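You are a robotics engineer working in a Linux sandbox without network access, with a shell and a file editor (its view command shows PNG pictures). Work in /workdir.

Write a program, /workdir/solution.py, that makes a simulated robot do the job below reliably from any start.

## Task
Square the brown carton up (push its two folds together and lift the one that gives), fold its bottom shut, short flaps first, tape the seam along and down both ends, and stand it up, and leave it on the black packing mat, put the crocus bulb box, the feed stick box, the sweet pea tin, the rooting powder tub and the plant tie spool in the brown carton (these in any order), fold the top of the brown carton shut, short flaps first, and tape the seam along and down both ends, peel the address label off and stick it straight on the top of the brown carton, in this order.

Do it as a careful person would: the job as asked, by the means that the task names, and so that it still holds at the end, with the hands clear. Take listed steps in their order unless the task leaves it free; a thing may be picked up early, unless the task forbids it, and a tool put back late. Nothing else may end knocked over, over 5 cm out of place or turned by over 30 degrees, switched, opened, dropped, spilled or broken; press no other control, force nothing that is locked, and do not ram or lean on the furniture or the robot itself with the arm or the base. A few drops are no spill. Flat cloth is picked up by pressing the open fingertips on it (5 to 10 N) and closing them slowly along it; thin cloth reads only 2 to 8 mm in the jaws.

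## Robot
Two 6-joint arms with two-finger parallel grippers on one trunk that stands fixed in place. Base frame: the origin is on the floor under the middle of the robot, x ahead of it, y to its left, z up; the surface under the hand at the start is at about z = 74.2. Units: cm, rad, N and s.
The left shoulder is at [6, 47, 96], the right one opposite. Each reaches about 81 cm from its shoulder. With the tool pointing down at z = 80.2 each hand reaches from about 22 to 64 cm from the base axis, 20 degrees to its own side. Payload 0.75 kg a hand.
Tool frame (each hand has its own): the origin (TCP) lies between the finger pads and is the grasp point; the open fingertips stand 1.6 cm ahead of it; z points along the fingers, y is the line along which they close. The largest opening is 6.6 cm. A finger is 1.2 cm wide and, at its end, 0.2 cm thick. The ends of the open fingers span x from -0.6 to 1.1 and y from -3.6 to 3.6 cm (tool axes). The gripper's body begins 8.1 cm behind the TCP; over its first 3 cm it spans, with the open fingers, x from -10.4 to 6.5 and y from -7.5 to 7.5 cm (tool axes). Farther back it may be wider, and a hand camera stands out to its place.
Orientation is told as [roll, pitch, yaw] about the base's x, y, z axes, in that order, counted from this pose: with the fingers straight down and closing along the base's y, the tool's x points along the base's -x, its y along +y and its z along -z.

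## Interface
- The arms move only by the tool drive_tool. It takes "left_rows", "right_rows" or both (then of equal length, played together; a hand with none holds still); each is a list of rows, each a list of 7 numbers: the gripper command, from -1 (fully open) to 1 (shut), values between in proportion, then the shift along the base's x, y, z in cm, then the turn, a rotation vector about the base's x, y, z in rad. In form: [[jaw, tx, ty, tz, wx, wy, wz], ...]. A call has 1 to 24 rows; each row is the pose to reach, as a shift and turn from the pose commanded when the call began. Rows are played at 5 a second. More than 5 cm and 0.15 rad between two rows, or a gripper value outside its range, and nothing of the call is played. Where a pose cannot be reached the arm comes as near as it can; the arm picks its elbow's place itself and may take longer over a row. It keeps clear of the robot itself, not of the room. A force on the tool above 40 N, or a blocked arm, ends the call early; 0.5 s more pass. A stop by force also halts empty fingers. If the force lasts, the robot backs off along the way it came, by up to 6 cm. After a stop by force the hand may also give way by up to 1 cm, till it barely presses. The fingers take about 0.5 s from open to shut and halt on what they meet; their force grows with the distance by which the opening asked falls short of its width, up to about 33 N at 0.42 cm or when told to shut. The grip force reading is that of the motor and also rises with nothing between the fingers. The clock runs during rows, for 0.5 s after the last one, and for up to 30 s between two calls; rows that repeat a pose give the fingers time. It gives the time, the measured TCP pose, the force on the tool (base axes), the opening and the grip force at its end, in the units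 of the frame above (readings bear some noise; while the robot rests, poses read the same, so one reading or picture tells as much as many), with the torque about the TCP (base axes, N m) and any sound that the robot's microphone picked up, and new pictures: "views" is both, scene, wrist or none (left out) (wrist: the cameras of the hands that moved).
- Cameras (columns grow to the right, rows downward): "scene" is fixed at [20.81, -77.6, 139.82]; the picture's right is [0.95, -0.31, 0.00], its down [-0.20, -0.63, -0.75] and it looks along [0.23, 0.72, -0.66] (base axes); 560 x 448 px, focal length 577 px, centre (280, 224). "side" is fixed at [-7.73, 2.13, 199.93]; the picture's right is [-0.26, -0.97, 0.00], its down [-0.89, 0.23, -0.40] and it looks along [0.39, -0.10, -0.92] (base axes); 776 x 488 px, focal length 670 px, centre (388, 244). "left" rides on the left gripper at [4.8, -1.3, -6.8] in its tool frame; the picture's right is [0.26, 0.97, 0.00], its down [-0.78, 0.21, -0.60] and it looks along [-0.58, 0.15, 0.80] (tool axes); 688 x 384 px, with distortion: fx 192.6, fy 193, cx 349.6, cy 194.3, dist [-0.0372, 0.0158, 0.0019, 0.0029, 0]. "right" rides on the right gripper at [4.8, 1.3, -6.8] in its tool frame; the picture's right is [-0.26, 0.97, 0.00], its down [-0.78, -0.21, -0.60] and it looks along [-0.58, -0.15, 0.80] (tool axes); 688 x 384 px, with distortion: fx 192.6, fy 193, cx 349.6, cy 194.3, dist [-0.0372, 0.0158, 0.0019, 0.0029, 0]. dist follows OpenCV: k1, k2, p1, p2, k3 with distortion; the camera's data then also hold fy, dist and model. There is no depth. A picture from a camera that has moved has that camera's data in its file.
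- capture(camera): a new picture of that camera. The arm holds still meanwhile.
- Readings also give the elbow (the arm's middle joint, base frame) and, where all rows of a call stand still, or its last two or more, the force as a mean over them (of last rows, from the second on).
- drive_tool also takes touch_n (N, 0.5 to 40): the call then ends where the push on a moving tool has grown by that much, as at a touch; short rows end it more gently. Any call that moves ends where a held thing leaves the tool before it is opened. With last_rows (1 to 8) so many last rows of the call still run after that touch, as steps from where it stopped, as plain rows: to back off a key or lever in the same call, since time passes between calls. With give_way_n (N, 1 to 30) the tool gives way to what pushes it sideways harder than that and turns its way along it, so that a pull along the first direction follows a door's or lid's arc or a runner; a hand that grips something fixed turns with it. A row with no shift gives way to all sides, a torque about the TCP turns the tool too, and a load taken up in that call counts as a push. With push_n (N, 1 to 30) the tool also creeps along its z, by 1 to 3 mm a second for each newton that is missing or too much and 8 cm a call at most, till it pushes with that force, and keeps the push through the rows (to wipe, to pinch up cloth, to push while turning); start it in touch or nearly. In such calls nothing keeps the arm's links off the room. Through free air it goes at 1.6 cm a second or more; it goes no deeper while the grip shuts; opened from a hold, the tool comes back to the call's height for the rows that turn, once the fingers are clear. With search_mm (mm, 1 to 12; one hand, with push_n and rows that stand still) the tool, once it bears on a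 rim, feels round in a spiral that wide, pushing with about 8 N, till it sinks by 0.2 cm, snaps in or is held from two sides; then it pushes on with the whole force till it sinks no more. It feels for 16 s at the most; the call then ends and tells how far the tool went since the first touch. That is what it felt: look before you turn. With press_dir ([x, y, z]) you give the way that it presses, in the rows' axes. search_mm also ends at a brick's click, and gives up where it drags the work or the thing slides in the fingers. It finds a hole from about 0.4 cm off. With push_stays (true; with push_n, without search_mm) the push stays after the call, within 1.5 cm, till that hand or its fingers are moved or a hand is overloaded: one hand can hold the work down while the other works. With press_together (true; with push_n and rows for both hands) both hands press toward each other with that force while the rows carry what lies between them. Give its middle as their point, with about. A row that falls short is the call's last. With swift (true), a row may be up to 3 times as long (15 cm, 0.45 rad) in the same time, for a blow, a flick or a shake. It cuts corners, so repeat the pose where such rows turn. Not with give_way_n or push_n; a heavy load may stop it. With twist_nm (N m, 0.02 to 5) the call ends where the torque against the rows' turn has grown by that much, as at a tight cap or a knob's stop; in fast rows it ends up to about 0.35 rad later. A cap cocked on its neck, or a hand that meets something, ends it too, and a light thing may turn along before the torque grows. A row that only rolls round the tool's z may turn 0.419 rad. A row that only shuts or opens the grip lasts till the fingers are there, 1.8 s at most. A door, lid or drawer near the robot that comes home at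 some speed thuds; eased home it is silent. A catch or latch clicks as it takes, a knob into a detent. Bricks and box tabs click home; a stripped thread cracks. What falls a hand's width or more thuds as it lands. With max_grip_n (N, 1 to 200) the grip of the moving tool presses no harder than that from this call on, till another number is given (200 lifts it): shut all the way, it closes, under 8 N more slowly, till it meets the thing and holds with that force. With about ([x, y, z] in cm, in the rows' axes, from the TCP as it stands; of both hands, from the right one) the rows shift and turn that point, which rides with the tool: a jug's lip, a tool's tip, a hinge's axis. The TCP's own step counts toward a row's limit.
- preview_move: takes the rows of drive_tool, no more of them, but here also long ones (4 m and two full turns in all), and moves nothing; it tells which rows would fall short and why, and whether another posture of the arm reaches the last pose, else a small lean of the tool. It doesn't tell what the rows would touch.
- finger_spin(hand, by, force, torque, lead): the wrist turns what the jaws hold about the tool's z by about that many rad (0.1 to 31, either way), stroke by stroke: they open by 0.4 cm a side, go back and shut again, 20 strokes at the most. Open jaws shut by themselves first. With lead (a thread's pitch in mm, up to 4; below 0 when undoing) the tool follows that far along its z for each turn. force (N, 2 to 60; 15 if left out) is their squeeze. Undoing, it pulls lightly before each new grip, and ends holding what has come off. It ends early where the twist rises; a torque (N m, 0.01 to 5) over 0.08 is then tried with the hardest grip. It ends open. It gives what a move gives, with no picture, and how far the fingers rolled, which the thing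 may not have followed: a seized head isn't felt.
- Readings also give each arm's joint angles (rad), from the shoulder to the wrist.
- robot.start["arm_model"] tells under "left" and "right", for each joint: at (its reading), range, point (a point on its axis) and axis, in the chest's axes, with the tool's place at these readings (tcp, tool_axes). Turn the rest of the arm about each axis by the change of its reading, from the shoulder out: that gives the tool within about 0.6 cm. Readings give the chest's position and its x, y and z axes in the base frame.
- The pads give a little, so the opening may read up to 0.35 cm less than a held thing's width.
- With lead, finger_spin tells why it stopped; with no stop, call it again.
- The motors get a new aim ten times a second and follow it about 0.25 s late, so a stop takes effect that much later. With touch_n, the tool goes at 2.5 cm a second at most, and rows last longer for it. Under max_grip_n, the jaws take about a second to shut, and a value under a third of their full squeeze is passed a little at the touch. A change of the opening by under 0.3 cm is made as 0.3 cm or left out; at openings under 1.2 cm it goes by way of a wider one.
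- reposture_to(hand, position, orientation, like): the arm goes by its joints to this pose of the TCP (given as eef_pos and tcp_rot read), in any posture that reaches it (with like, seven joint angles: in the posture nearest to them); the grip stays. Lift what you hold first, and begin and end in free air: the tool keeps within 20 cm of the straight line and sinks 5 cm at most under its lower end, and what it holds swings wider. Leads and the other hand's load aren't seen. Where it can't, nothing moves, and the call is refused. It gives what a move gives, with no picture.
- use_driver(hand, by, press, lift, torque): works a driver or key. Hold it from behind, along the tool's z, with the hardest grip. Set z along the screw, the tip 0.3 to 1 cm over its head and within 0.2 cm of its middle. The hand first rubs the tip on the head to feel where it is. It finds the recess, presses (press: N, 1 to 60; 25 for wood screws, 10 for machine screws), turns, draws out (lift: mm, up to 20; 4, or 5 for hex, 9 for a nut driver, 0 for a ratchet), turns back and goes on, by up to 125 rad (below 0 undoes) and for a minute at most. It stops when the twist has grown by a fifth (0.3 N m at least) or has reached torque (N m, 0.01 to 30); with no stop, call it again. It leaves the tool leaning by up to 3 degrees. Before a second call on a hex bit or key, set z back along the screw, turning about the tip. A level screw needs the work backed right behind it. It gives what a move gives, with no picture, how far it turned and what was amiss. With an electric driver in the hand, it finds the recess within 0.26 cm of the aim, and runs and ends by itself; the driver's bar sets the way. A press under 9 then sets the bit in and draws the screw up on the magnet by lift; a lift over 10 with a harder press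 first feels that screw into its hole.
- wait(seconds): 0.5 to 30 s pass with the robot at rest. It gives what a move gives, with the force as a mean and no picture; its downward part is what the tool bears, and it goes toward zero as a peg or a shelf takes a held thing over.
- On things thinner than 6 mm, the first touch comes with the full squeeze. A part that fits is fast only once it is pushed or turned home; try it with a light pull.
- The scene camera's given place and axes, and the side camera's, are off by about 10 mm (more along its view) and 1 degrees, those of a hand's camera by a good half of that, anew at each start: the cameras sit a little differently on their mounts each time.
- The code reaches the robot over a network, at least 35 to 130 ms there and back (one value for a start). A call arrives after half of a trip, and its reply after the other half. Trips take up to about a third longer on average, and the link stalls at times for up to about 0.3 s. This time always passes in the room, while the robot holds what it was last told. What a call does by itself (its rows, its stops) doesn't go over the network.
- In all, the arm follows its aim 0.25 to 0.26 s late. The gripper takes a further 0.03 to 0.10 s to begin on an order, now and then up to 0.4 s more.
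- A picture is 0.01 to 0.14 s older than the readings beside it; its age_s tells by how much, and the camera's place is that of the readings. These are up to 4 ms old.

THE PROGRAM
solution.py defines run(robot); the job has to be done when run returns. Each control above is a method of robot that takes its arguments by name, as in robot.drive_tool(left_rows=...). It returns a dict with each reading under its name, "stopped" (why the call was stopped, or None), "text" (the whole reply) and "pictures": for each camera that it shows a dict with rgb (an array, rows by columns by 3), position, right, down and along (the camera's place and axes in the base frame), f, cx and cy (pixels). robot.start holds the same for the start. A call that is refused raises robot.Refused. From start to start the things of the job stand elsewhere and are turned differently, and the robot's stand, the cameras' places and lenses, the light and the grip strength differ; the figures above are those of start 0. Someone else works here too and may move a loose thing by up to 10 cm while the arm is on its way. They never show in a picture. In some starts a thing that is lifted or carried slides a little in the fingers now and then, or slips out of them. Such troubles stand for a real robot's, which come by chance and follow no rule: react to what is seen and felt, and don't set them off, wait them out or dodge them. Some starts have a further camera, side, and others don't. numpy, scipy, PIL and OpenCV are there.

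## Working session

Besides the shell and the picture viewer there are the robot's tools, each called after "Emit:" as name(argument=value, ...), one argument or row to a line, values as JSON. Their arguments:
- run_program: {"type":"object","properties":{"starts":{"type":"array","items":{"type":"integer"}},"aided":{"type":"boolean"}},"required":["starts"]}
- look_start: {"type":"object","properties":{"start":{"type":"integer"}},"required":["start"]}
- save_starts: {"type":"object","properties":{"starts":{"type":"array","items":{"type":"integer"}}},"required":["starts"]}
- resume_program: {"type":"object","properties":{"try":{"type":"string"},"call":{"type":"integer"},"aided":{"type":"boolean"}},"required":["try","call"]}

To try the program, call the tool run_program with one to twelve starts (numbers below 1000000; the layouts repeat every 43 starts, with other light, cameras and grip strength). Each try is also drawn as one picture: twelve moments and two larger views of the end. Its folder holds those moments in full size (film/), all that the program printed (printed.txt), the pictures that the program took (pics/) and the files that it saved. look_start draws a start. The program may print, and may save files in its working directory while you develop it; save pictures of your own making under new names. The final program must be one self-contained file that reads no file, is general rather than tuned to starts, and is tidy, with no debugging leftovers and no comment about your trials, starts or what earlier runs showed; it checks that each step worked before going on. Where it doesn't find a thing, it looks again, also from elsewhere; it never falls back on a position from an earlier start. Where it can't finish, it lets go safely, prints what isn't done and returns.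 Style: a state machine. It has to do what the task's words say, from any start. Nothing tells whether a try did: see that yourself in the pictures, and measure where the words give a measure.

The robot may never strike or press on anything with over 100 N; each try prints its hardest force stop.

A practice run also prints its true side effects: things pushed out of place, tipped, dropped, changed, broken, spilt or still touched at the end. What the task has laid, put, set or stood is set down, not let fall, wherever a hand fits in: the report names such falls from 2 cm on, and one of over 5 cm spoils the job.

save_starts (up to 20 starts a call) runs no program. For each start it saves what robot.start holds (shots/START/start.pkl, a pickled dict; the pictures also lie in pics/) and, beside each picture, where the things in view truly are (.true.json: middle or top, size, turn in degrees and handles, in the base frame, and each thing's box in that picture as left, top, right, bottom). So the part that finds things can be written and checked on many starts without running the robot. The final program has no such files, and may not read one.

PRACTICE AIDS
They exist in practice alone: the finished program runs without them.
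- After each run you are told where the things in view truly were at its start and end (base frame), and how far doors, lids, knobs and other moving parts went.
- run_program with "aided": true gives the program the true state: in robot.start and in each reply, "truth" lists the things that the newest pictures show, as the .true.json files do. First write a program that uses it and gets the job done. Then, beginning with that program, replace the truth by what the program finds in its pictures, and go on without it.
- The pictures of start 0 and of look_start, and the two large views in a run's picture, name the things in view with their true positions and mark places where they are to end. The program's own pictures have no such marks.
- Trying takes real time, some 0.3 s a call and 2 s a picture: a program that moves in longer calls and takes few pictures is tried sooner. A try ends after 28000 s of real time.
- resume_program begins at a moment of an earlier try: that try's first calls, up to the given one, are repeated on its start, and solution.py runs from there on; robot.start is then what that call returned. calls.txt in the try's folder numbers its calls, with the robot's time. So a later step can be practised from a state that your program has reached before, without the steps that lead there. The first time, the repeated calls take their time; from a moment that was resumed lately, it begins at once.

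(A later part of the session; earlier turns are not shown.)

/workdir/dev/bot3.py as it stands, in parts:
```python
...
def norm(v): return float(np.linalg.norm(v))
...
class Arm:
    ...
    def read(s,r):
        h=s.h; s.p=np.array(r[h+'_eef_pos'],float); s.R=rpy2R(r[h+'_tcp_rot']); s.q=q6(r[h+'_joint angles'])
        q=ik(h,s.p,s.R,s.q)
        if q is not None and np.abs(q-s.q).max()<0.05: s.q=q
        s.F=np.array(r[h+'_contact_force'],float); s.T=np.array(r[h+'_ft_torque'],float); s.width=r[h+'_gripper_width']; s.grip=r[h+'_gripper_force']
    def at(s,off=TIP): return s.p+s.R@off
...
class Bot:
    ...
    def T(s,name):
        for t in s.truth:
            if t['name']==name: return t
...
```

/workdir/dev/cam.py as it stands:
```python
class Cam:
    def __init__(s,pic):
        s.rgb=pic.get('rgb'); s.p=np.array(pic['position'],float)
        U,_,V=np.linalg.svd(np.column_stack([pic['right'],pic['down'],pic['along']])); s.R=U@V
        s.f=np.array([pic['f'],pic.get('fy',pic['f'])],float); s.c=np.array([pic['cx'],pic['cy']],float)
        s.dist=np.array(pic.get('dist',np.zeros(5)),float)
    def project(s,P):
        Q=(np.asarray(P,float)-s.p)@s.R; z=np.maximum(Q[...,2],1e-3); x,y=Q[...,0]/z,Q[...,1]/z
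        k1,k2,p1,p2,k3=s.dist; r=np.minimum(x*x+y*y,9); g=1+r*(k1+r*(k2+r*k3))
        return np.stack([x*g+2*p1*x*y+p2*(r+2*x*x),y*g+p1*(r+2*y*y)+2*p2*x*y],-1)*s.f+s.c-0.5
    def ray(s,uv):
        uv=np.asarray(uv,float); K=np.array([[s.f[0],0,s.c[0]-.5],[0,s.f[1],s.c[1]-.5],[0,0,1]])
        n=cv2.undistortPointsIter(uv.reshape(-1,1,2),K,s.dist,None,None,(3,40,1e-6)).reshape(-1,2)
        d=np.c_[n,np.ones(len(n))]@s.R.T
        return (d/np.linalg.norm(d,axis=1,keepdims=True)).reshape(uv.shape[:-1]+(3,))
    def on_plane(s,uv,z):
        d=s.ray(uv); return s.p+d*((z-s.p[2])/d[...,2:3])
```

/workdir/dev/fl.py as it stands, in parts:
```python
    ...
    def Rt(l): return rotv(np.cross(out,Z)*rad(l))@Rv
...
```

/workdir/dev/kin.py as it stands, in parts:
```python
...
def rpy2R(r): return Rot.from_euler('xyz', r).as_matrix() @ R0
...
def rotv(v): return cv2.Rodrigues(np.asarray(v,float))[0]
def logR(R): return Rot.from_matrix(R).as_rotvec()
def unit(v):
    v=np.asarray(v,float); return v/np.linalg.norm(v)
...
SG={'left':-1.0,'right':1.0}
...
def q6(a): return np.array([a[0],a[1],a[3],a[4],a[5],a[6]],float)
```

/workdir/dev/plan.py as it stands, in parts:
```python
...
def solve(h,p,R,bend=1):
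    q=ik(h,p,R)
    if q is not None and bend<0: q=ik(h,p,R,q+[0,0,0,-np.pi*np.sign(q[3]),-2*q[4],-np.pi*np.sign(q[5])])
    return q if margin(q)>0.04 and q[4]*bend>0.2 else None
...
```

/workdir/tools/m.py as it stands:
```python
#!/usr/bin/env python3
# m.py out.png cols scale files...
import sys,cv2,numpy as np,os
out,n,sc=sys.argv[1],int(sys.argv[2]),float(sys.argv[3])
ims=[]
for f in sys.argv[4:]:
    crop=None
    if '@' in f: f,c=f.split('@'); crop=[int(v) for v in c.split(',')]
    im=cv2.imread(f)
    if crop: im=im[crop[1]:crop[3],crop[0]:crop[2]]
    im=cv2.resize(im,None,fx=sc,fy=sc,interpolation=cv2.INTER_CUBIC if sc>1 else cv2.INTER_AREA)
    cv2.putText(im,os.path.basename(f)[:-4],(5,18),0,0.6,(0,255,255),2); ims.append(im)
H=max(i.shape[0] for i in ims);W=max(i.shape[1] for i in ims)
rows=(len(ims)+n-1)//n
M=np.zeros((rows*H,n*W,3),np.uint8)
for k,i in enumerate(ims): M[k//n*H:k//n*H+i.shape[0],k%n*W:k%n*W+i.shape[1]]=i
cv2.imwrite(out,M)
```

View /workdir/tmp/a.png

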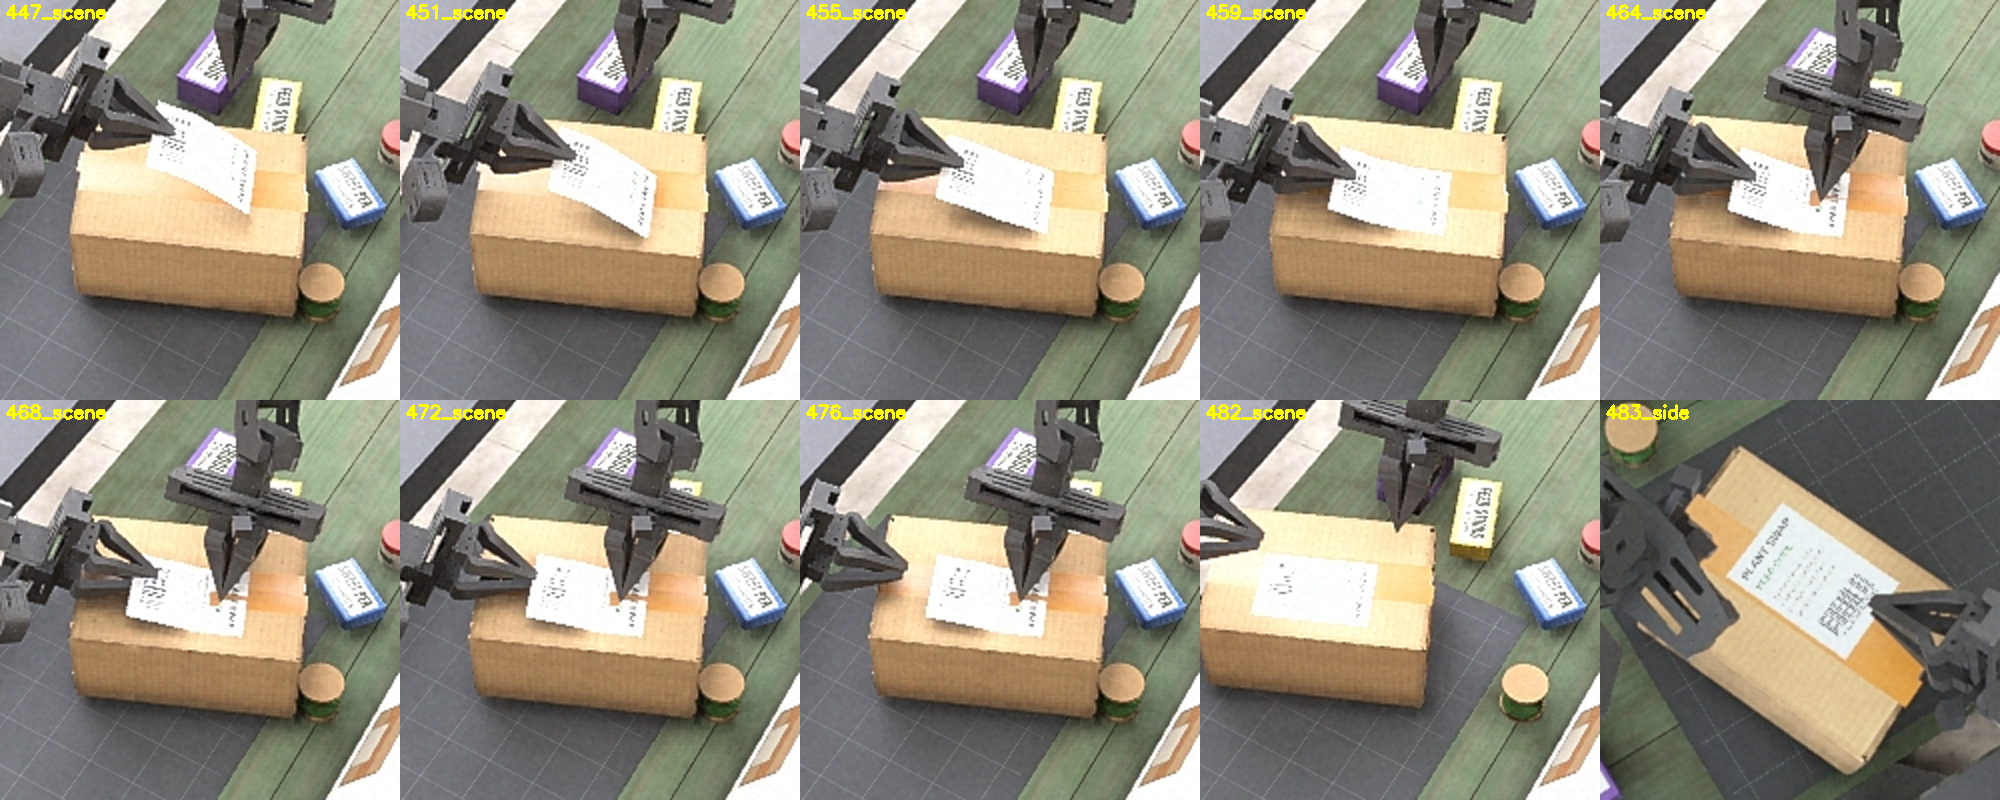

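View /workdir/tmp/b.png

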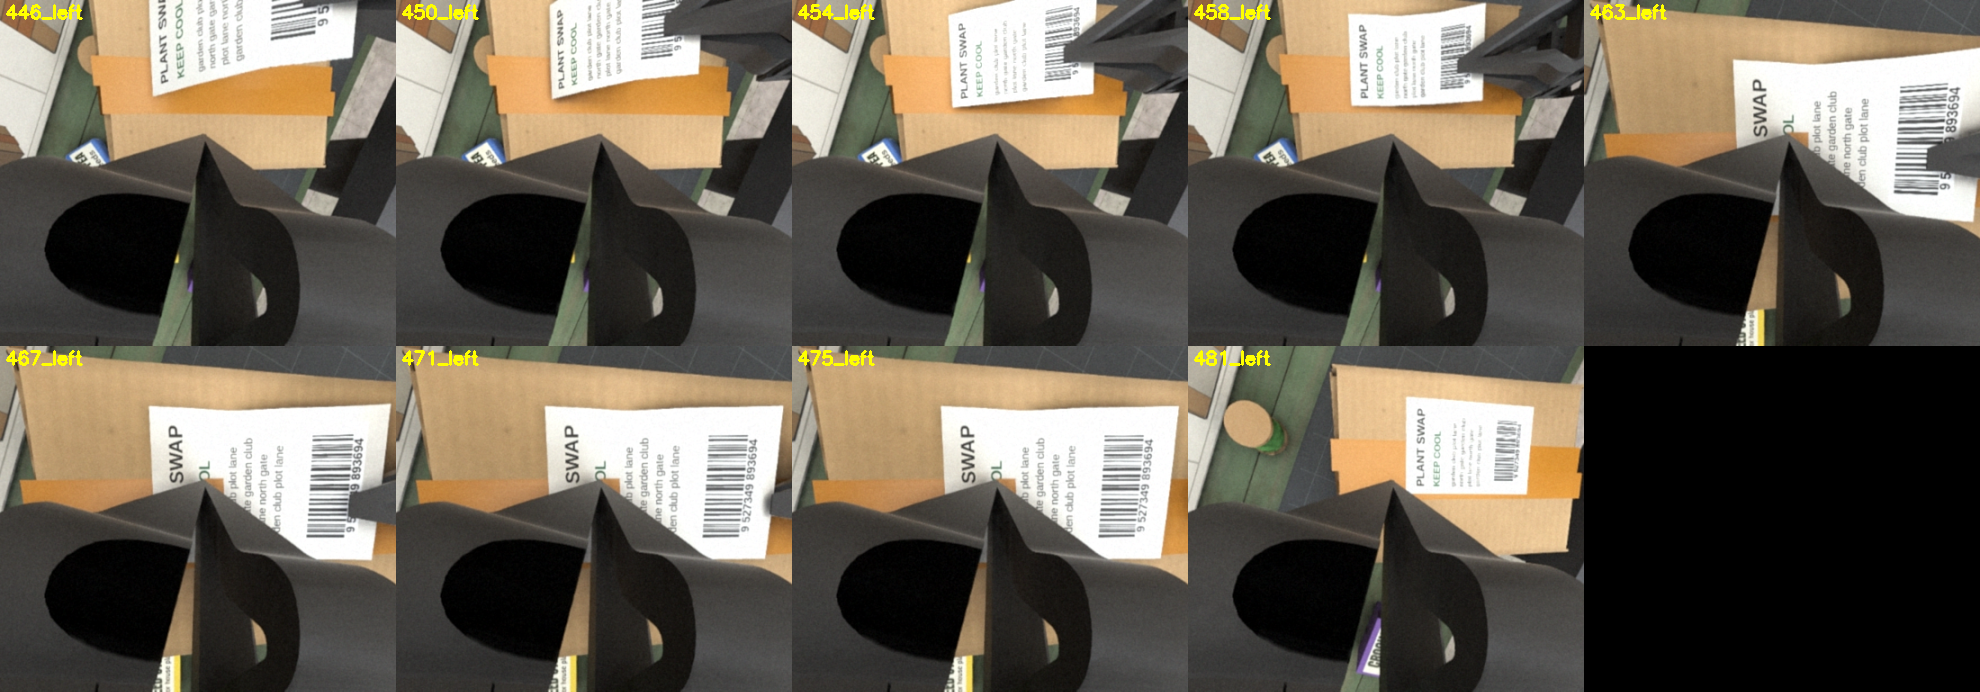

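```bash
cd /workdir; cat tools/common.py; ls runs/005_start0/ runs/005_start0/pics | head -30; sed -n '/^def main/,/^RESUME/p' runs/005_start0/solution.py | head -60; tail -40 runs/005_start0/solution.py; python3 - <<'E'
import pickle
L=pickle.load(open('/workdir/runs/005_start0/log.pkl','rb')); print(type(L),len(L)); print({k:(v if k!='pictures' else 0) for k,v in L[3].items()} if isinstance(L[3],dict) else L[3])
E
```

```text
import sys,pickle,json,glob,os
sys.path[:0]=['/workdir/dev','/workdir/tools']
exec(open('/workdir/dev/kin.py').read()); exec(open('/workdir/dev/cam.py').read())
np.set_printoptions(suppress=True,linewidth=200,precision=2)
def loadpic(f):
    d=json.load(open(f[:-4]+'.json')); d['rgb']=cv2.imread(f)[:,:,::-1].copy(); return d
def poly(im,c,P,col=(0,0,255),closed=True,sc=1):
    P=np.array(P,float)
    if closed: P=np.vstack([P,P[:1]])
    for a,b in zip(P[:-1],P[1:]):
        L=a+(b-a)*np.linspace(0,1,30)[:,None]; L=L[((L-c.p)@c.R[:,2])>1]
        if len(L)>1:
            uv=(c.project(L)+0.5)*sc-0.5; uv=uv[np.abs(uv).max(1)<3000]
            if len(uv)>1: cv2.polylines(im,[(uv*16).astype(np.int32)],False,col,1,cv2.LINE_AA,4)
runs/005_start0/:
calls.txt
film
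film.png
log.pkl
pics
printed.txt
solution.py

runs/005_start0/pics:
000_left.json
000_left.png
000_right.json
000_right.png
000_scene.json
000_scene.png
000_side.json
000_side.png
001_left.json
001_left.png
001_right.json
001_right.png
005_left.json
005_left.png
005_right.json
005_right.png
008_left.json
008_left.png
008_right.json
008_right.png
    wrap=lambda x:(x+np.pi)%(2*np.pi)-np.pi
    S=[np.array([s*q0,q1,q2,s*q3,q4,s*q5]),np.array([s*q0,q1,q2,s*wrap(q3+np.pi),-q4,s*wrap(q5+np.pi)])]
    if near is None: return S[0]
    for q in S:
        for i in (3,5): q[i]=near[i]+wrap(q[i]-near[i])
    return min(S,key=lambda q:np.abs(q-near).sum())
def margin(q): return -9 if q is None else min((q-LIM[:,0]).min(),(LIM[:,1]-q).min())
def q6(a): return np.array([a[0],a[1],a[3],a[4],a[5],a[6]],float)
import pickle
def run(robot):
    rng=np.random.default_rng(1)
    last=robot.start
    cmd={h:(np.array(last[h+'_eef_pos'],float), rpy2R(last[h+'_tcp_rot'])) for h in ('left','right')}
    log=[]
    def strip(r): return {k:v for k,v in r.items() if k not in ('truth',)}
    log.append((dict(cmd),strip(last)))
    for it in range(60):
        tg={}
        for h in ('left','right'):
            s=SG[h]
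            while True:
                q=q6(last[h+'_joint angles'])
                if it%3==0:
                    p=np.array([rng.uniform(28,42),-s*rng.uniform(16,32)-8,rng.uniform(88,100)])
                    R=rotv(rng.normal(0,0.3,3))@frame([0,0.4*s,-1],Rz(rng.uniform(-1.3,1.3)+s*0.8)@[-1,0,0])
                else:
                    p=cmd[h][0]+rng.normal(0,1.2,3); R=rotv(rng.normal(0,0.06,3))@cmd[h][1]
                w=logR(R@cmd[h][1].T); ok=np.linalg.norm(w)<2.8
                for t in np.linspace(0,1,20):
                    q=ik(h,cmd[h][0]+(p-cmd[h][0])*t,rotv(w*t)@cmd[h][1],q)
                    if margin(q)<0.1 or q[4]<0.3 or q[2]<0.6: ok=False;break
                if ok: break
            tg[h]=(p,R,w)
        n=int(np.ceil(max(max(np.linalg.norm(tg[h][0]-cmd[h][0])/3,np.linalg.norm(tg[h][2])/0.12) for h in tg)))
        rows={h+'_rows':[[-1,*map(float,(tg[h][0]-cmd[h][0])*k/n),*map(float,tg[h][2]*k/n)] for k in range(1,n+1)] for h in tg}
        last=robot.drive_tool(**rows,views='wrist' if it%3==0 else 'none')
        cmd={h:tg[h][:2] for h in tg}
        if last['stopped'] or 'short' in last['text']: print(last['text'])
        log.append((dict(cmd),strip(last)))
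    pickle.dump(log,open('log.pkl','wb'))
<class 'list'> 61
({'left': (array([34.37723306, 23.4194061 , 90.03395348]), array([[-0.91865092, -0.2945924 , -0.26324094],
       [-0.03227567,  0.72004974, -0.69317145],
       [ 0.39374961, -0.62828631, -0.67098253]])), 'right': (array([ 33.28543252, -30.67289656,  90.65962953]), array([[-0.38158635, -0.90290509,  0.19787433],
       [-0.77876064,  0.42935421,  0.45736946],
       [-0.49791939,  0.02042921, -0.86698266]]))}, {'stopped': None, 'text': "clock: 5.1\nleft_eef_pos: [34.01, 23.51, 90.63]\nleft_tcp_rot: [-0.758, 0.401, 0.052]\nleft_contact_force: [-5.6, 1.1, 0.7]\nleft_ft_torque: [-0.04, -0.09, 0.05]\nleft_gripper_width: 6.61\nleft_gripper_force: 0.0\nleft_joint angles: [0.279, 0.209, 0.0, 2.098, 0.955, 1.143, -0.068]\nleft_elbow: [17.6, 43.71, 124.1]\nright_eef_pos: [33.25, -30.8, 90.96]\nright_tcp_rot: [0.052, -0.52, 1.115]\nright_contact_force: [5.4, 0.3, -1.1]\nright_ft_torque: [-0.03, -0.01, 0.14]\nright_gripper_width: 6.61\nright_gripper_force: 0.0\nright_joint angles: [0.279, -0.162, 0.0, 2.389, 0.67, 0.705, -1.325]\nright_elbow: [7.0, -46.69, 126.61]\nleft joints allow a turn about the tool's z of: [2.967, -2.967]\nright joints allow a turn about the tool's z of: [4.363, -1.745]\nchest position: [0.0, 0.0, 96.01]\nchest axes: [[1.0, 0.0, 0.0], [0.0, 1.0, 0.0], [0.0, 0.0, 1.0]]", 'clock': 5.1, 'left_eef_pos': [34.01, 23.51, 90.63], 'left_tcp_rot': [-0.758, 0.401, 0.052], 'left_contact_force': [-5.6, 1.1, 0.7], 'left_ft_torque': [-0.04, -0.09, 0.05], 'left_gripper_width': 6.61, 'left_gripper_force': 0.0, 'left_joint angles': [0.279, 0.209, 0.0, 2.098, 0.955, 1.143, -0.068], 'left_elbow': [17.6, 43.71, 124.1], 'right_eef_pos': [33.25, -30.8, 90.96], 'right_tcp_rot': [0.052, -0.52, 1.115], 'right_contact_force':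 [5.4, 0.3, -1.1], 'right_ft_torque': [-0.03, -0.01, 0.14], 'right_gripper_width': 6.61, 'right_gripper_force': 0.0, 'right_joint angles': [0.279, -0.162, 0.0, 2.389, 0.67, 0.705, -1.325], 'right_elbow': [7.0, -46.69, 126.61], "left joints allow a turn about the tool's z of": [2.967, -2.967], "right joints allow a turn about the tool's z of": [4.363, -1.745], 'chest position': [0.0, 0.0, 96.01], 'chest axes': [[1.0, 0.0, 0.0], [0.0, 1.0, 0.0], [0.0, 0.0, 1.0]], 'pictures': {}})
```

```bash
cd /workdir && P=runs/005_start0/pics; python3 tools/m.py tmp/a.png 5 0.55 $(ls $P/*right.png | head -10) $(ls $P/*left.png | head -10); python3 tools/m.py tmp/b.png 2 1.2 $P/000_scene.png $P/000_side.png $P/000_left.png $P/000_right.png; cat $P/005_left.json
```

```text
{"position": [25.97, 25.18, 102.31], "right": [0.6446, 0.5844, -0.493], "down": [0.6898, -0.1661, 0.7048], "along": [0.3299, -0.7943, -0.5101], "f": 192.6, "cx": 349.6, "cy": 194.3, "fy": 193.0, "dist": [-0.0372, 0.0158, 0.0019, 0.0029, 0], "model": "radial", "age_s": 0.049}
```

View /workdir/tmp/a.png

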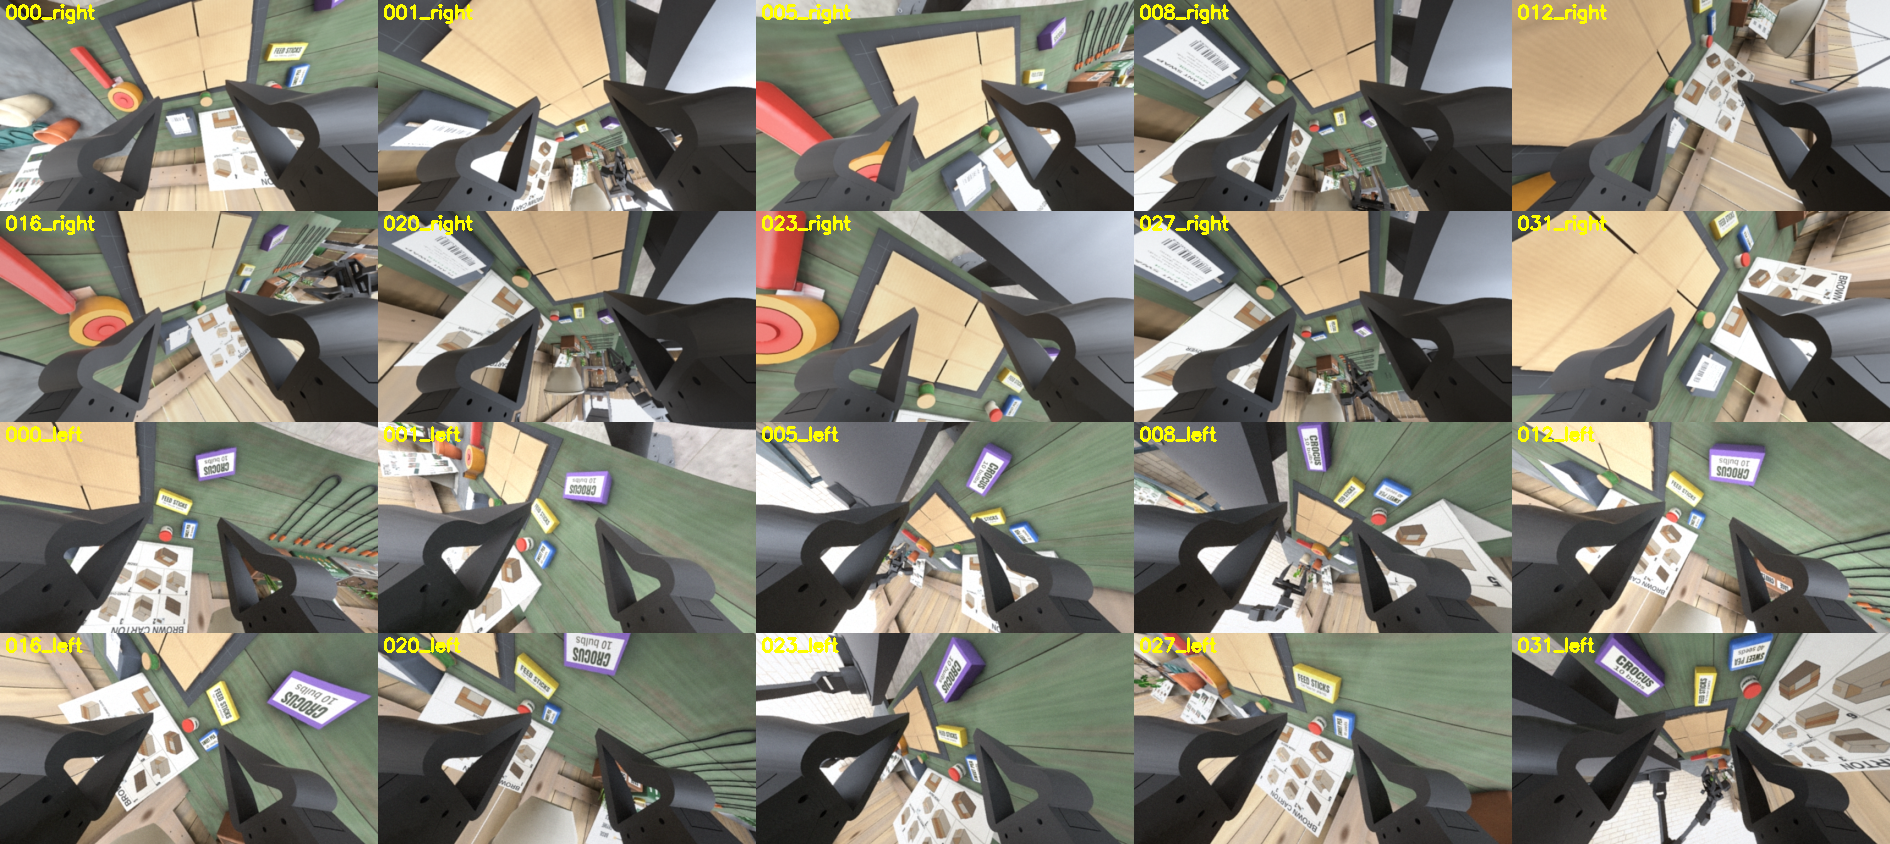

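View /workdir/tmp/b.png

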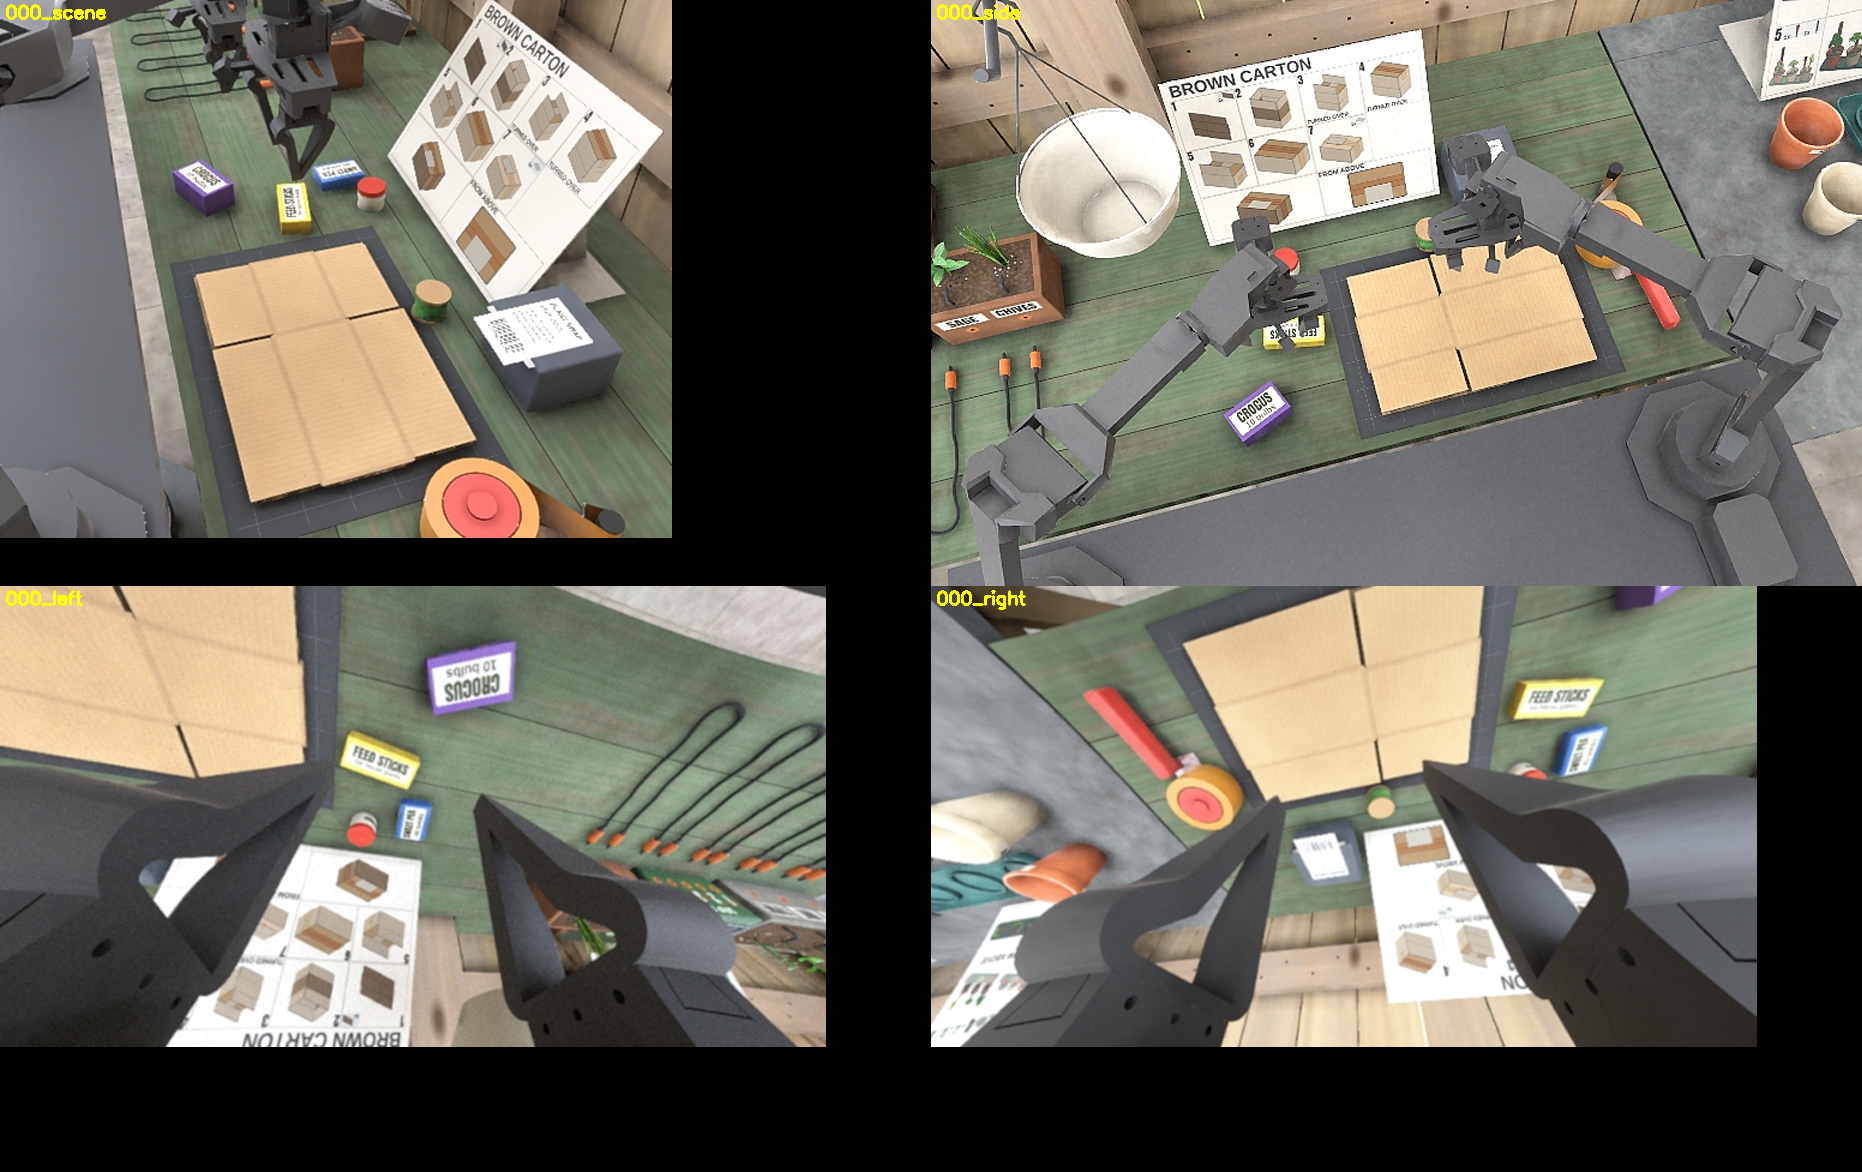

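```bash
cd /workdir && python3 -c "
import cv2,scipy,numpy,sys; print(cv2.__version__,scipy.__version__,numpy.__version__,sys.version); print(hasattr(cv2,'SIFT_create'))" && python3 - <<'E'
import pickle,numpy as np,cv2,glob
exec(open('/workdir/tools/common.py').read())
# finger masks: pixels that stay dark/unchanged over many pictures
for h in ('left','right'):
    ims=np.array([cv2.imread(f) for f in sorted(glob.glob('/workdir/runs/005_start0/pics/*_%s.png'%h))]).astype(np.float32)
    mx=np.percentile(ims.max(3),85,axis=0); sat=np.percentile(ims.max(3)-ims.min(3),85,axis=0)
    cv2.imwrite('/workdir/tmp/fm_%s.png'%h,np.dstack([mx,np.clip(sat*5,0,255),np.clip(sat*5,0,255)]).astype(np.uint8))
for s in (0,1,2,3,4,5,7,21):
    st=pickle.load(open('/workdir/shots/%d/start.pkl'%s,'rb'))
    for h in ('left','right'):
        p=st['pictures'][h]; c=Cam(p); Rt=rpy2R(st[h+'_tcp_rot'])
        print(s,h,p['rgb'].shape,p['f'],p['cx'],p['cy'],p.get('dist'),Rt.T@(c.p-st[h+'_eef_pos']),Rt.T@c.R[:,2])
    print('   ',[(k,p['rgb'].shape,p['f'],p.get('dist')) for k,p in st['pictures'].items() if k in('scene','side')])
E
python3 tools/m.py tmp/a.png 2 1.2 tmp/fm_left.png tmp/fm_right.png
```

```text
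4.12.0 1.16.1 2.3.5 3.13.15 (main, Aug  5 2026, 12:25:43) [GCC 15.3.0]
True
0 left (384, 688, 3) 192.6 349.6 194.3 [-0.04  0.02  0.    0.    0.  ] [ 4.8  -1.25 -6.81] [-0.58  0.15  0.8 ]
0 right (384, 688, 3) 192.6 349.6 194.3 [-0.04  0.02  0.    0.    0.  ] [ 4.8   1.24 -6.8 ] [-0.58 -0.15  0.8 ]
    [('scene', (448, 560, 3), 577.3, None), ('side', (488, 776, 3), 670.4, None)]
1 left (384, 688, 3) 192.6 349.6 194.3 [-0.04  0.02  0.    0.    0.  ] [ 4.82 -1.24 -6.81] [-0.58  0.15  0.8 ]
1 right (384, 688, 3) 192.6 349.6 194.3 [-0.04  0.02  0.    0.    0.  ] [ 4.79  1.27 -6.79] [-0.58 -0.15  0.8 ]
    [('scene', (448, 560, 3), 543.3, None), ('side', (488, 776, 3), 561.3, None)]
2 left (384, 688, 3) 192.6 349.6 194.3 [-0.04  0.02  0.    0.    0.  ] [ 4.8  -1.32 -6.78] [-0.58  0.15  0.8 ]
2 right (384, 688, 3) 192.6 349.6 194.3 [-0.04  0.02  0.    0.    0.  ] [ 4.74  1.19 -6.79] [-0.58 -0.15  0.8 ]
    [('scene', (448, 560, 3), 615.4, None), ('side', (488, 776, 3), 670.4, None)]
3 left (384, 688, 3) 192.6 349.6 194.3 [-0.04  0.02  0.    0.    0.  ] [ 4.79 -1.18 -6.78] [-0.58  0.15  0.8 ]
3 right (384, 688, 3) 192.6 349.6 194.3 [-0.04  0.02  0.    0.    0.  ] [ 4.82  1.32 -6.79] [-0.58 -0.15  0.8 ]
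    [('scene', (448, 560, 3), 401.3, None), ('side', (488, 776, 3), 670.4, None)]
4 left (384, 688, 3) 192.6 349.6 194.3 [-0.04  0.02  0.    0.    0.  ] [ 4.67 -1.2  -6.63] [-0.58  0.15  0.8 ]
4 right (384, 688, 3) 192.6 349.6 194.3 [-0.04  0.02  0.    0.    0.  ] [ 4.81  1.23 -6.79] [-0.58 -0.15  0.8 ]
    [('scene', (448, 560, 3), 531.6, None), ('side', (488, 776, 3), 670.4, None)]
5 left (384, 688, 3) 192.6 349.6 194.3 [-0.04  0.02  0.    0.    0.  ] [ 4.78 -1.26 -6.77] [-0.58  0.16  0.8 ]
5 right (384, 688, 3) 192.6 349.6 194.3 [-0.04  0.02  0.    0.    0.  ] [ 4.79  1.21 -6.78] [-0.58 -0.15  0.8 ]
    [('scene', (448, 560, 3), 615.4, None), ('side', (488, 776, 3), 670.4, None)]
7 left (384, 688, 3) 192.6 349.6 194.3 [-0.04  0.02  0.    0.    0.  ] [ 4.74 -1.18 -6.81] [-0.58  0.15  0.8 ]
7 right (384, 688, 3) 192.6 349.6 194.3 [-0.04  0.02  0.    0.    0.  ] [ 4.79  1.3  -6.79] [-0.58 -0.15  0.8 ]
    [('scene', (448, 560, 3), 615.4, None), ('side', (488, 776, 3), 455.4, None)]
21 left (384, 688, 3) 192.6 349.6 194.3 [-0.04  0.02  0.    0.    0.  ] [ 4.74 -1.3  -6.77] [-0.58  0.15  0.8 ]
21 right (384, 688, 3) 192.6 349.6 194.3 [-0.04  0.02  0.    0.    0.  ] [ 4.68  1.21 -6.78] [-0.58 -0.15  0.8 ]
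    [('scene', (448, 560, 3), 615.4, None), ('side', (488, 776, 3), 553.6, None)]
```

View /workdir/tmp/a.png

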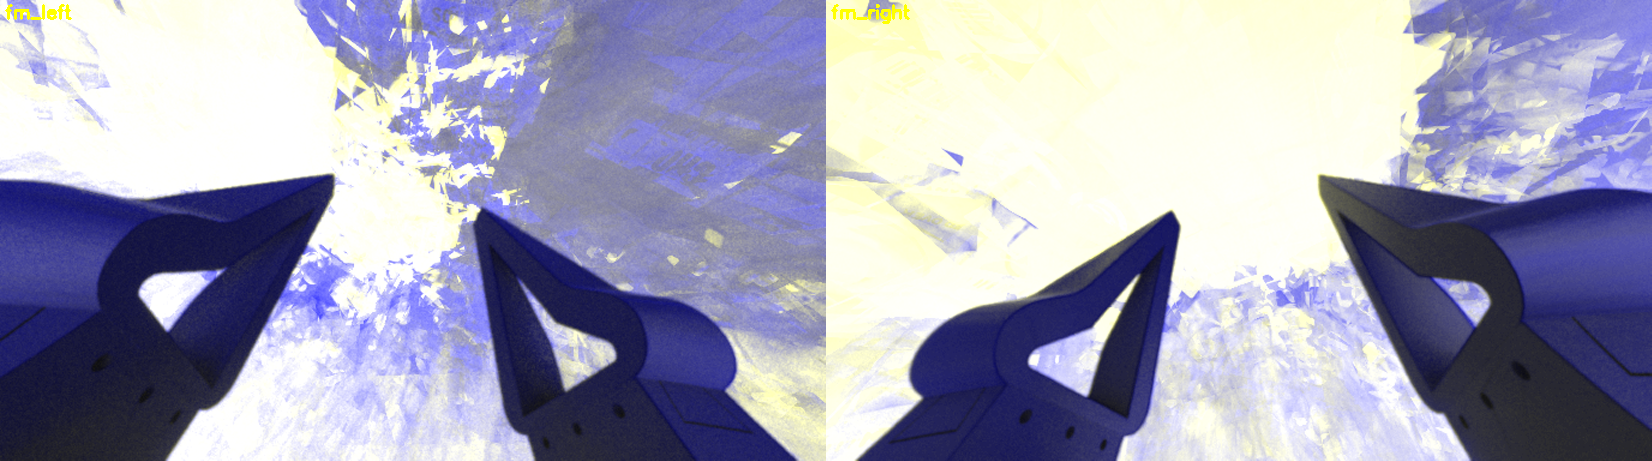

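```bash
cd /workdir && mkdir -p cal && cat > cal/sfm.py <<'E'
exec(open('/workdir/tools/common.py').read())
import scipy.sparse as sp, scipy.sparse.linalg as spl
def skew(v): return np.array([[0,-v[2],v[1]],[v[2],0,-v[0]],[-v[1],v[0],0]])
def features(rgb,mask):
    g=cv2.cvtColor(rgb,cv2.COLOR_RGB2GRAY); g=cv2.createCLAHE(2.0,(4,4)).apply(g)
    k,d=cv2.SIFT_create(3000,4,0.02,12,1.3,enable_precise_upscale=True).detectAndCompute(g,mask)
    d=np.sqrt(d/d.sum(1,keepdims=True))
    return np.array([x.pt for x in k]),d
def match(ca,cb,fa,fb,gate=0.12):
    ra,rb=ca.ray(fa[0]),cb.ray(fb[0]); t=unit(cb.p-ca.p)
    na=np.cross(t,ra); na/=np.linalg.norm(na,axis=1,keepdims=True)
    D=2-2*fa[1]@fb[1].T
    D=D+4*((np.abs(na@rb.T)>gate)|((ra@t)[:,None]<(rb@t)[None]-gate))
    j=D.argmin(1); two=np.partition(D,1,axis=1)[:,:2]; i=np.arange(len(j))
    ok=(D.argmin(0)[j]==i)&(two[:,0]<0.68*two[:,1])&(two[:,0]<0.3)
    i,j=i[ok],j[ok]
    if len(i)<12: return None
    a,b=ra[i]@ca.R,rb[j]@cb.R
    E,inl=cv2.findEssentialMat(a[:,:2]/a[:,2:],b[:,:2]/b[:,2:],np.eye(3),cv2.RANSAC,0.999,1.2/200)
    if inl is None or inl.sum()<10: return None
    inl=inl.ravel()>0; return i[inl],j[inl]
def tracks(cams,F):
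    par={}
    def find(x):
        while par.setdefault(x,x)!=x: par[x]=par[par[x]]; x=par[x]
        return x
    for a in range(len(cams)):
        for b in range(a):
            m=match(cams[a],cams[b],F[a],F[b])
            if m:
                for i,j in zip(*m): par[find((a,i))]=find((b,j))
    T={}
    for x in par: T.setdefault(find(x),[]).append(x)
    return [t for t in T.values() if len({v for v,_ in t})==len(t)]
def bundle(cams,obs,n,sig=(2.0,0.06),iters=25,scale=None):
    # obs: view,track,ray in camera axes
    v,t,d=obs; p0=np.array([c.p for c in cams]); Rz0=np.array([c.R for c in cams]); P,R=p0.copy(),Rz0.copy(); N=len(cams)
    fpx=np.array([c.f[0] for c in cams])[v]
    r=np.einsum('kij,kj->ki',R[v],d); A=np.zeros((n,3,3)); B=np.zeros((n,3)); M=np.eye(3)-r[:,:,None]*r[:,None]
    np.add.at(A,t,M); np.add.at(B,t,np.einsum('kij,kj->ki',M,P[v])); A+=np.eye(3)*1e-3; np.add.at(B,t[np.unique(t,return_index=True)[1]],1e-3*(P[v]+40*r)[np.unique(t,return_index=True)[1]])
    Xp=np.linalg.solve(A,B[...,None])[...,0]
    for it in range(iters):
        r=np.einsum('kij,kj->ki',R[v],d); q=Xp[t]-P[v]; L=np.linalg.norm(q,axis=1); u=q/L[:,None]
        res=(u-r)*fpx[:,None]; e=np.linalg.norm(res,axis=1); s=max(0.6,12*0.7**it); w=1/(1+(e/s)**2)/s**2
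        Jx=(np.eye(3)-u[:,:,None]*u[:,None])*(fpx/L)[:,None,None]
        Jr=np.cross(r[:,None,:],np.eye(3)[None]).transpose(0,2,1)*fpx[:,None,None]
        Jc=np.concatenate([-Jx,Jr],2)
        Hx=np.zeros((n,3,3)); gx=np.zeros((n,3)); np.add.at(Hx,t,w[:,None,None]*Jx.transpose(0,2,1)@Jx); np.add.at(gx,t,w[:,None]*np.einsum('kij,ki->kj',Jx,res))
        Hx+=np.eye(3)*2e-3; Hi=np.linalg.inv(Hx)
        W=np.zeros((n,N,6,3)); W[t,v]=w[:,None,None]*Jc.transpose(0,2,1)@Jx; W=W.reshape(n,N*6,3)
        Hc=np.zeros((N,6,6)); gc=np.zeros((N,6)); np.add.at(Hc,v,w[:,None,None]*Jc.transpose(0,2,1)@Jc); np.add.at(gc,v,w[:,None]*np.einsum('kij,ki->kj',Jc,res))
        WH=W@Hi; H=sp.block_diag(list(Hc)).toarray()-WH.transpose(1,0,2).reshape(N*6,-1)@W.transpose(1,0,2).reshape(N*6,-1).T; g=gc.ravel()-np.einsum('nij,nj->i',WH,gx)
        pw=np.tile(np.repeat(1/np.array(sig)**2,3),N); dev=np.c_[P-p0,[logR(a@b.T) for a,b in zip(R,Rz0)]].ravel()
        x=-np.linalg.solve(H+np.diag(pw),g+pw*dev)
        Xp-=np.einsum('nij,nj->ni',Hi,gx+np.einsum('nij,i->nj',W,x)); x=x.reshape(N,6)
        P+=x[:,:3]; R=np.array([rotv(a)@b for a,b in zip(x[:,3:],R)])
    return P,R,Xp,e,H
E
cat > cal/a1.py <<'E'
exec(open('/workdir/cal/sfm.py').read())
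import time
L=pickle.load(open('/workdir/runs/005_start0/log.pkl','rb'))
masks={}
for h in ('left','right'):
    m=cv2.imread('/workdir/tmp/fm_%s.png'%h); m=((m[...,1]<90)&(m[...,0]<170)).astype(np.uint8); m=cv2.morphologyEx(m,cv2.MORPH_OPEN,np.ones((5,5))); m[:135]=0
    masks[h]=(1-cv2.dilate(m,np.ones((13,13))))*255
views=[]
for cmd,r in L:
    for h,p in r['pictures'].items():
        views.append((h,Cam(p),q6(r[h+'_joint angles']) if h in SG else None,r))
cams=[v[1] for v in views]; t0=time.time()
F=[features(v[1].rgb,masks.get(v[0])) for v in views]; print([len(f[0]) for f in F],time.time()-t0)
T=tracks(cams,F); print(len(T),np.bincount([len(t) for t in T]),time.time()-t0)
o=[(v,k,i) for k,t in enumerate(T) for v,i in t]
obs=np.array([x[0] for x in o]),np.array([x[1] for x in o]),np.array([cams[v].ray(F[v][0][i])@cams[v].R for v,k,i in o])
P,R,Xp,e,H=bundle(cams,obs,len(T)); print(time.time()-t0,np.median(e),(e<1.5).mean())
for k,v in enumerate(views):
    print(k,v[0],((obs[0]==k)&(e<1.5)).sum(),(obs[0]==k).sum(),P[k]-cams[k].p,np.degrees(logR(R[k]@cams[k].R.T)))
pickle.dump(([(v[0],v[1].p,v[1].R,v[2]) for v in views],P,R,Xp,e,H,obs),open('/workdir/cal/a1.pkl','wb'))
E
python3 cal/a1.py
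```

```text
[3000, 2004, 2384, 3000, 1581, 2260, 1620, 2345, 1874, 2389, 1635, 2279, 1916, 2288, 1771, 2170, 1035, 2301, 1871, 2337, 1647, 2535, 1797, 2258, 1726, 2322, 1814, 2394, 2083, 2291, 1921, 2370, 1821, 2223, 1561, 2347, 1460, 2263, 1752, 2179, 2047, 2319, 1296, 2261] 3.1679954528808594
6711 [   0    0 4033 1177  575  299  187  126   91   50   38   37   27   23   17    6    9    8    0    4    4] 120.95169711112976
123.96762490272522 0.26445717612004394 0.7807017543859649
0 scene 369 447 [ 2.66  2.49 -0.54] [-1.27  0.44  0.45]
1 right 410 508 [-0.33  0.56  0.06] [ 0.25 -1.45  2.27]
2 left 397 484 [ 0.04 -0.21  0.49] [ 1.24 -0.16 -0.65]
3 side 272 347 [ 3.36  0.19 -1.85] [-0.26  0.99  0.49]
4 right 251 374 [0.09 0.01 0.62] [-0.62 -1.54  1.57]
5 left 371 484 [-0.9  -0.75 -0.22] [ 1.42  1.18 -3.18]
6 right 317 412 [-0.36  0.45  0.43] [-1.32 -1.95  1.28]
7 left 370 489 [ 0.69 -0.16 -0.08] [ 1.93  0.78 -2.13]
8 right 468 587 [0.09 0.19 0.24] [ 0.25 -1.3   1.88]
9 left 312 424 [ 0.32 -0.56 -0.52] [ 2.67  0.61 -1.62]
10 right 239 334 [-1.04  0.19 -0.04] [-3.24  0.12  0.37]
11 left 453 565 [-0.32 -0.64  0.43] [ 0.79 -0.22 -1.73]
12 right 319 429 [-0.26  0.36  0.27] [-2.16 -1.35  0.73]
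13 left 449 551 [-1.04 -0.58 -0.32] [ 1.52  0.21 -2.08]
14 right 399 536 [0.11 0.04 0.38] [-0.43 -1.53  1.49]
15 left 378 496 [-0.4  -0.88  0.46] [ 0.6  -0.26 -1.65]
16 right 199 291 [0.1  0.37 0.46] [ 0.82 -1.39  1.86]
17 left 306 390 [-0.56 -0.57 -0.49] [ 1.83  1.12 -2.92]
18 right 491 617 [0.09 0.11 0.35] [ 0.24 -1.4   1.88]
19 left 387 483 [-0.94 -0.59 -0.06] [ 1.14  1.1  -2.99]
20 right 365 444 [-0.79  0.27  0.18] [-2.34 -1.68  0.55]
21 left 411 518 [ 0.28 -0.79 -0.07] [ 1.93  0.61 -2.16]
22 right 366 469 [-0.49  0.65  0.21] [ 0.   -1.67  2.12]
23 left 408 527 [ 0.59 -0.83  1.08] [ 0.83 -0.42 -1.46]
24 right 383 512 [0.41 0.51 0.41] [ 0.8  -0.66  2.21]
25 left 414 516 [ 0.2  -0.24  0.19] [ 1.77 -0.18 -0.97]
26 right 302 388 [-0.48 -0.02  0.34] [-0.83 -1.98  1.63]
27 left 438 528 [ 0.28 -0.3   0.65] [ 1.03 -0.31 -1.52]
28 right 437 546 [0.07 0.55 0.4 ] [-0.41 -1.28  2.18]
29 left 494 602 [-0.52 -0.41 -0.38] [ 2.1   0.71 -2.12]
30 right 302 411 [-0.2   0.15  0.33] [-1.65 -1.92  1.28]
31 left 432 520 [-0.27 -0.41 -0.35] [ 1.16  0.95 -3.24]
32 right 357 430 [-0.32  0.47  0.18] [ 0.23 -1.64  2.17]
33 left 370 474 [-0.34 -0.42 -0.24] [ 2.11  0.23 -1.45]
34 right 267 353 [-0.73  0.7   0.31] [-0.81 -1.69  2.16]
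35 left 409 512 [-0.   -0.29 -0.36] [ 2.29  0.69 -1.55]
36 right 269 386 [0.14 0.1  0.72] [-0.21 -1.57  1.75]
37 left 437 533 [-0.45 -0.13 -0.19] [ 1.78  0.45 -1.94]
38 right 283 383 [ 0.09 -0.03  0.13] [-0.91 -1.39  1.12]
39 left 339 447 [-0.18 -0.42  0.  ] [ 1.86  0.39 -1.94]
40 right 471 585 [-0.26 -0.11 -0.13] [-1.49 -1.46  0.51]
41 left 434 542 [-0.46 -0.34  0.12] [ 1.6   0.46 -1.92]
42 right 262 361 [-0.23  0.75  0.48] [-0.14 -1.48  2.43]
43 left 391 513 [-0.4  -0.43 -0.52] [ 1.84  0.69 -2.41]
```

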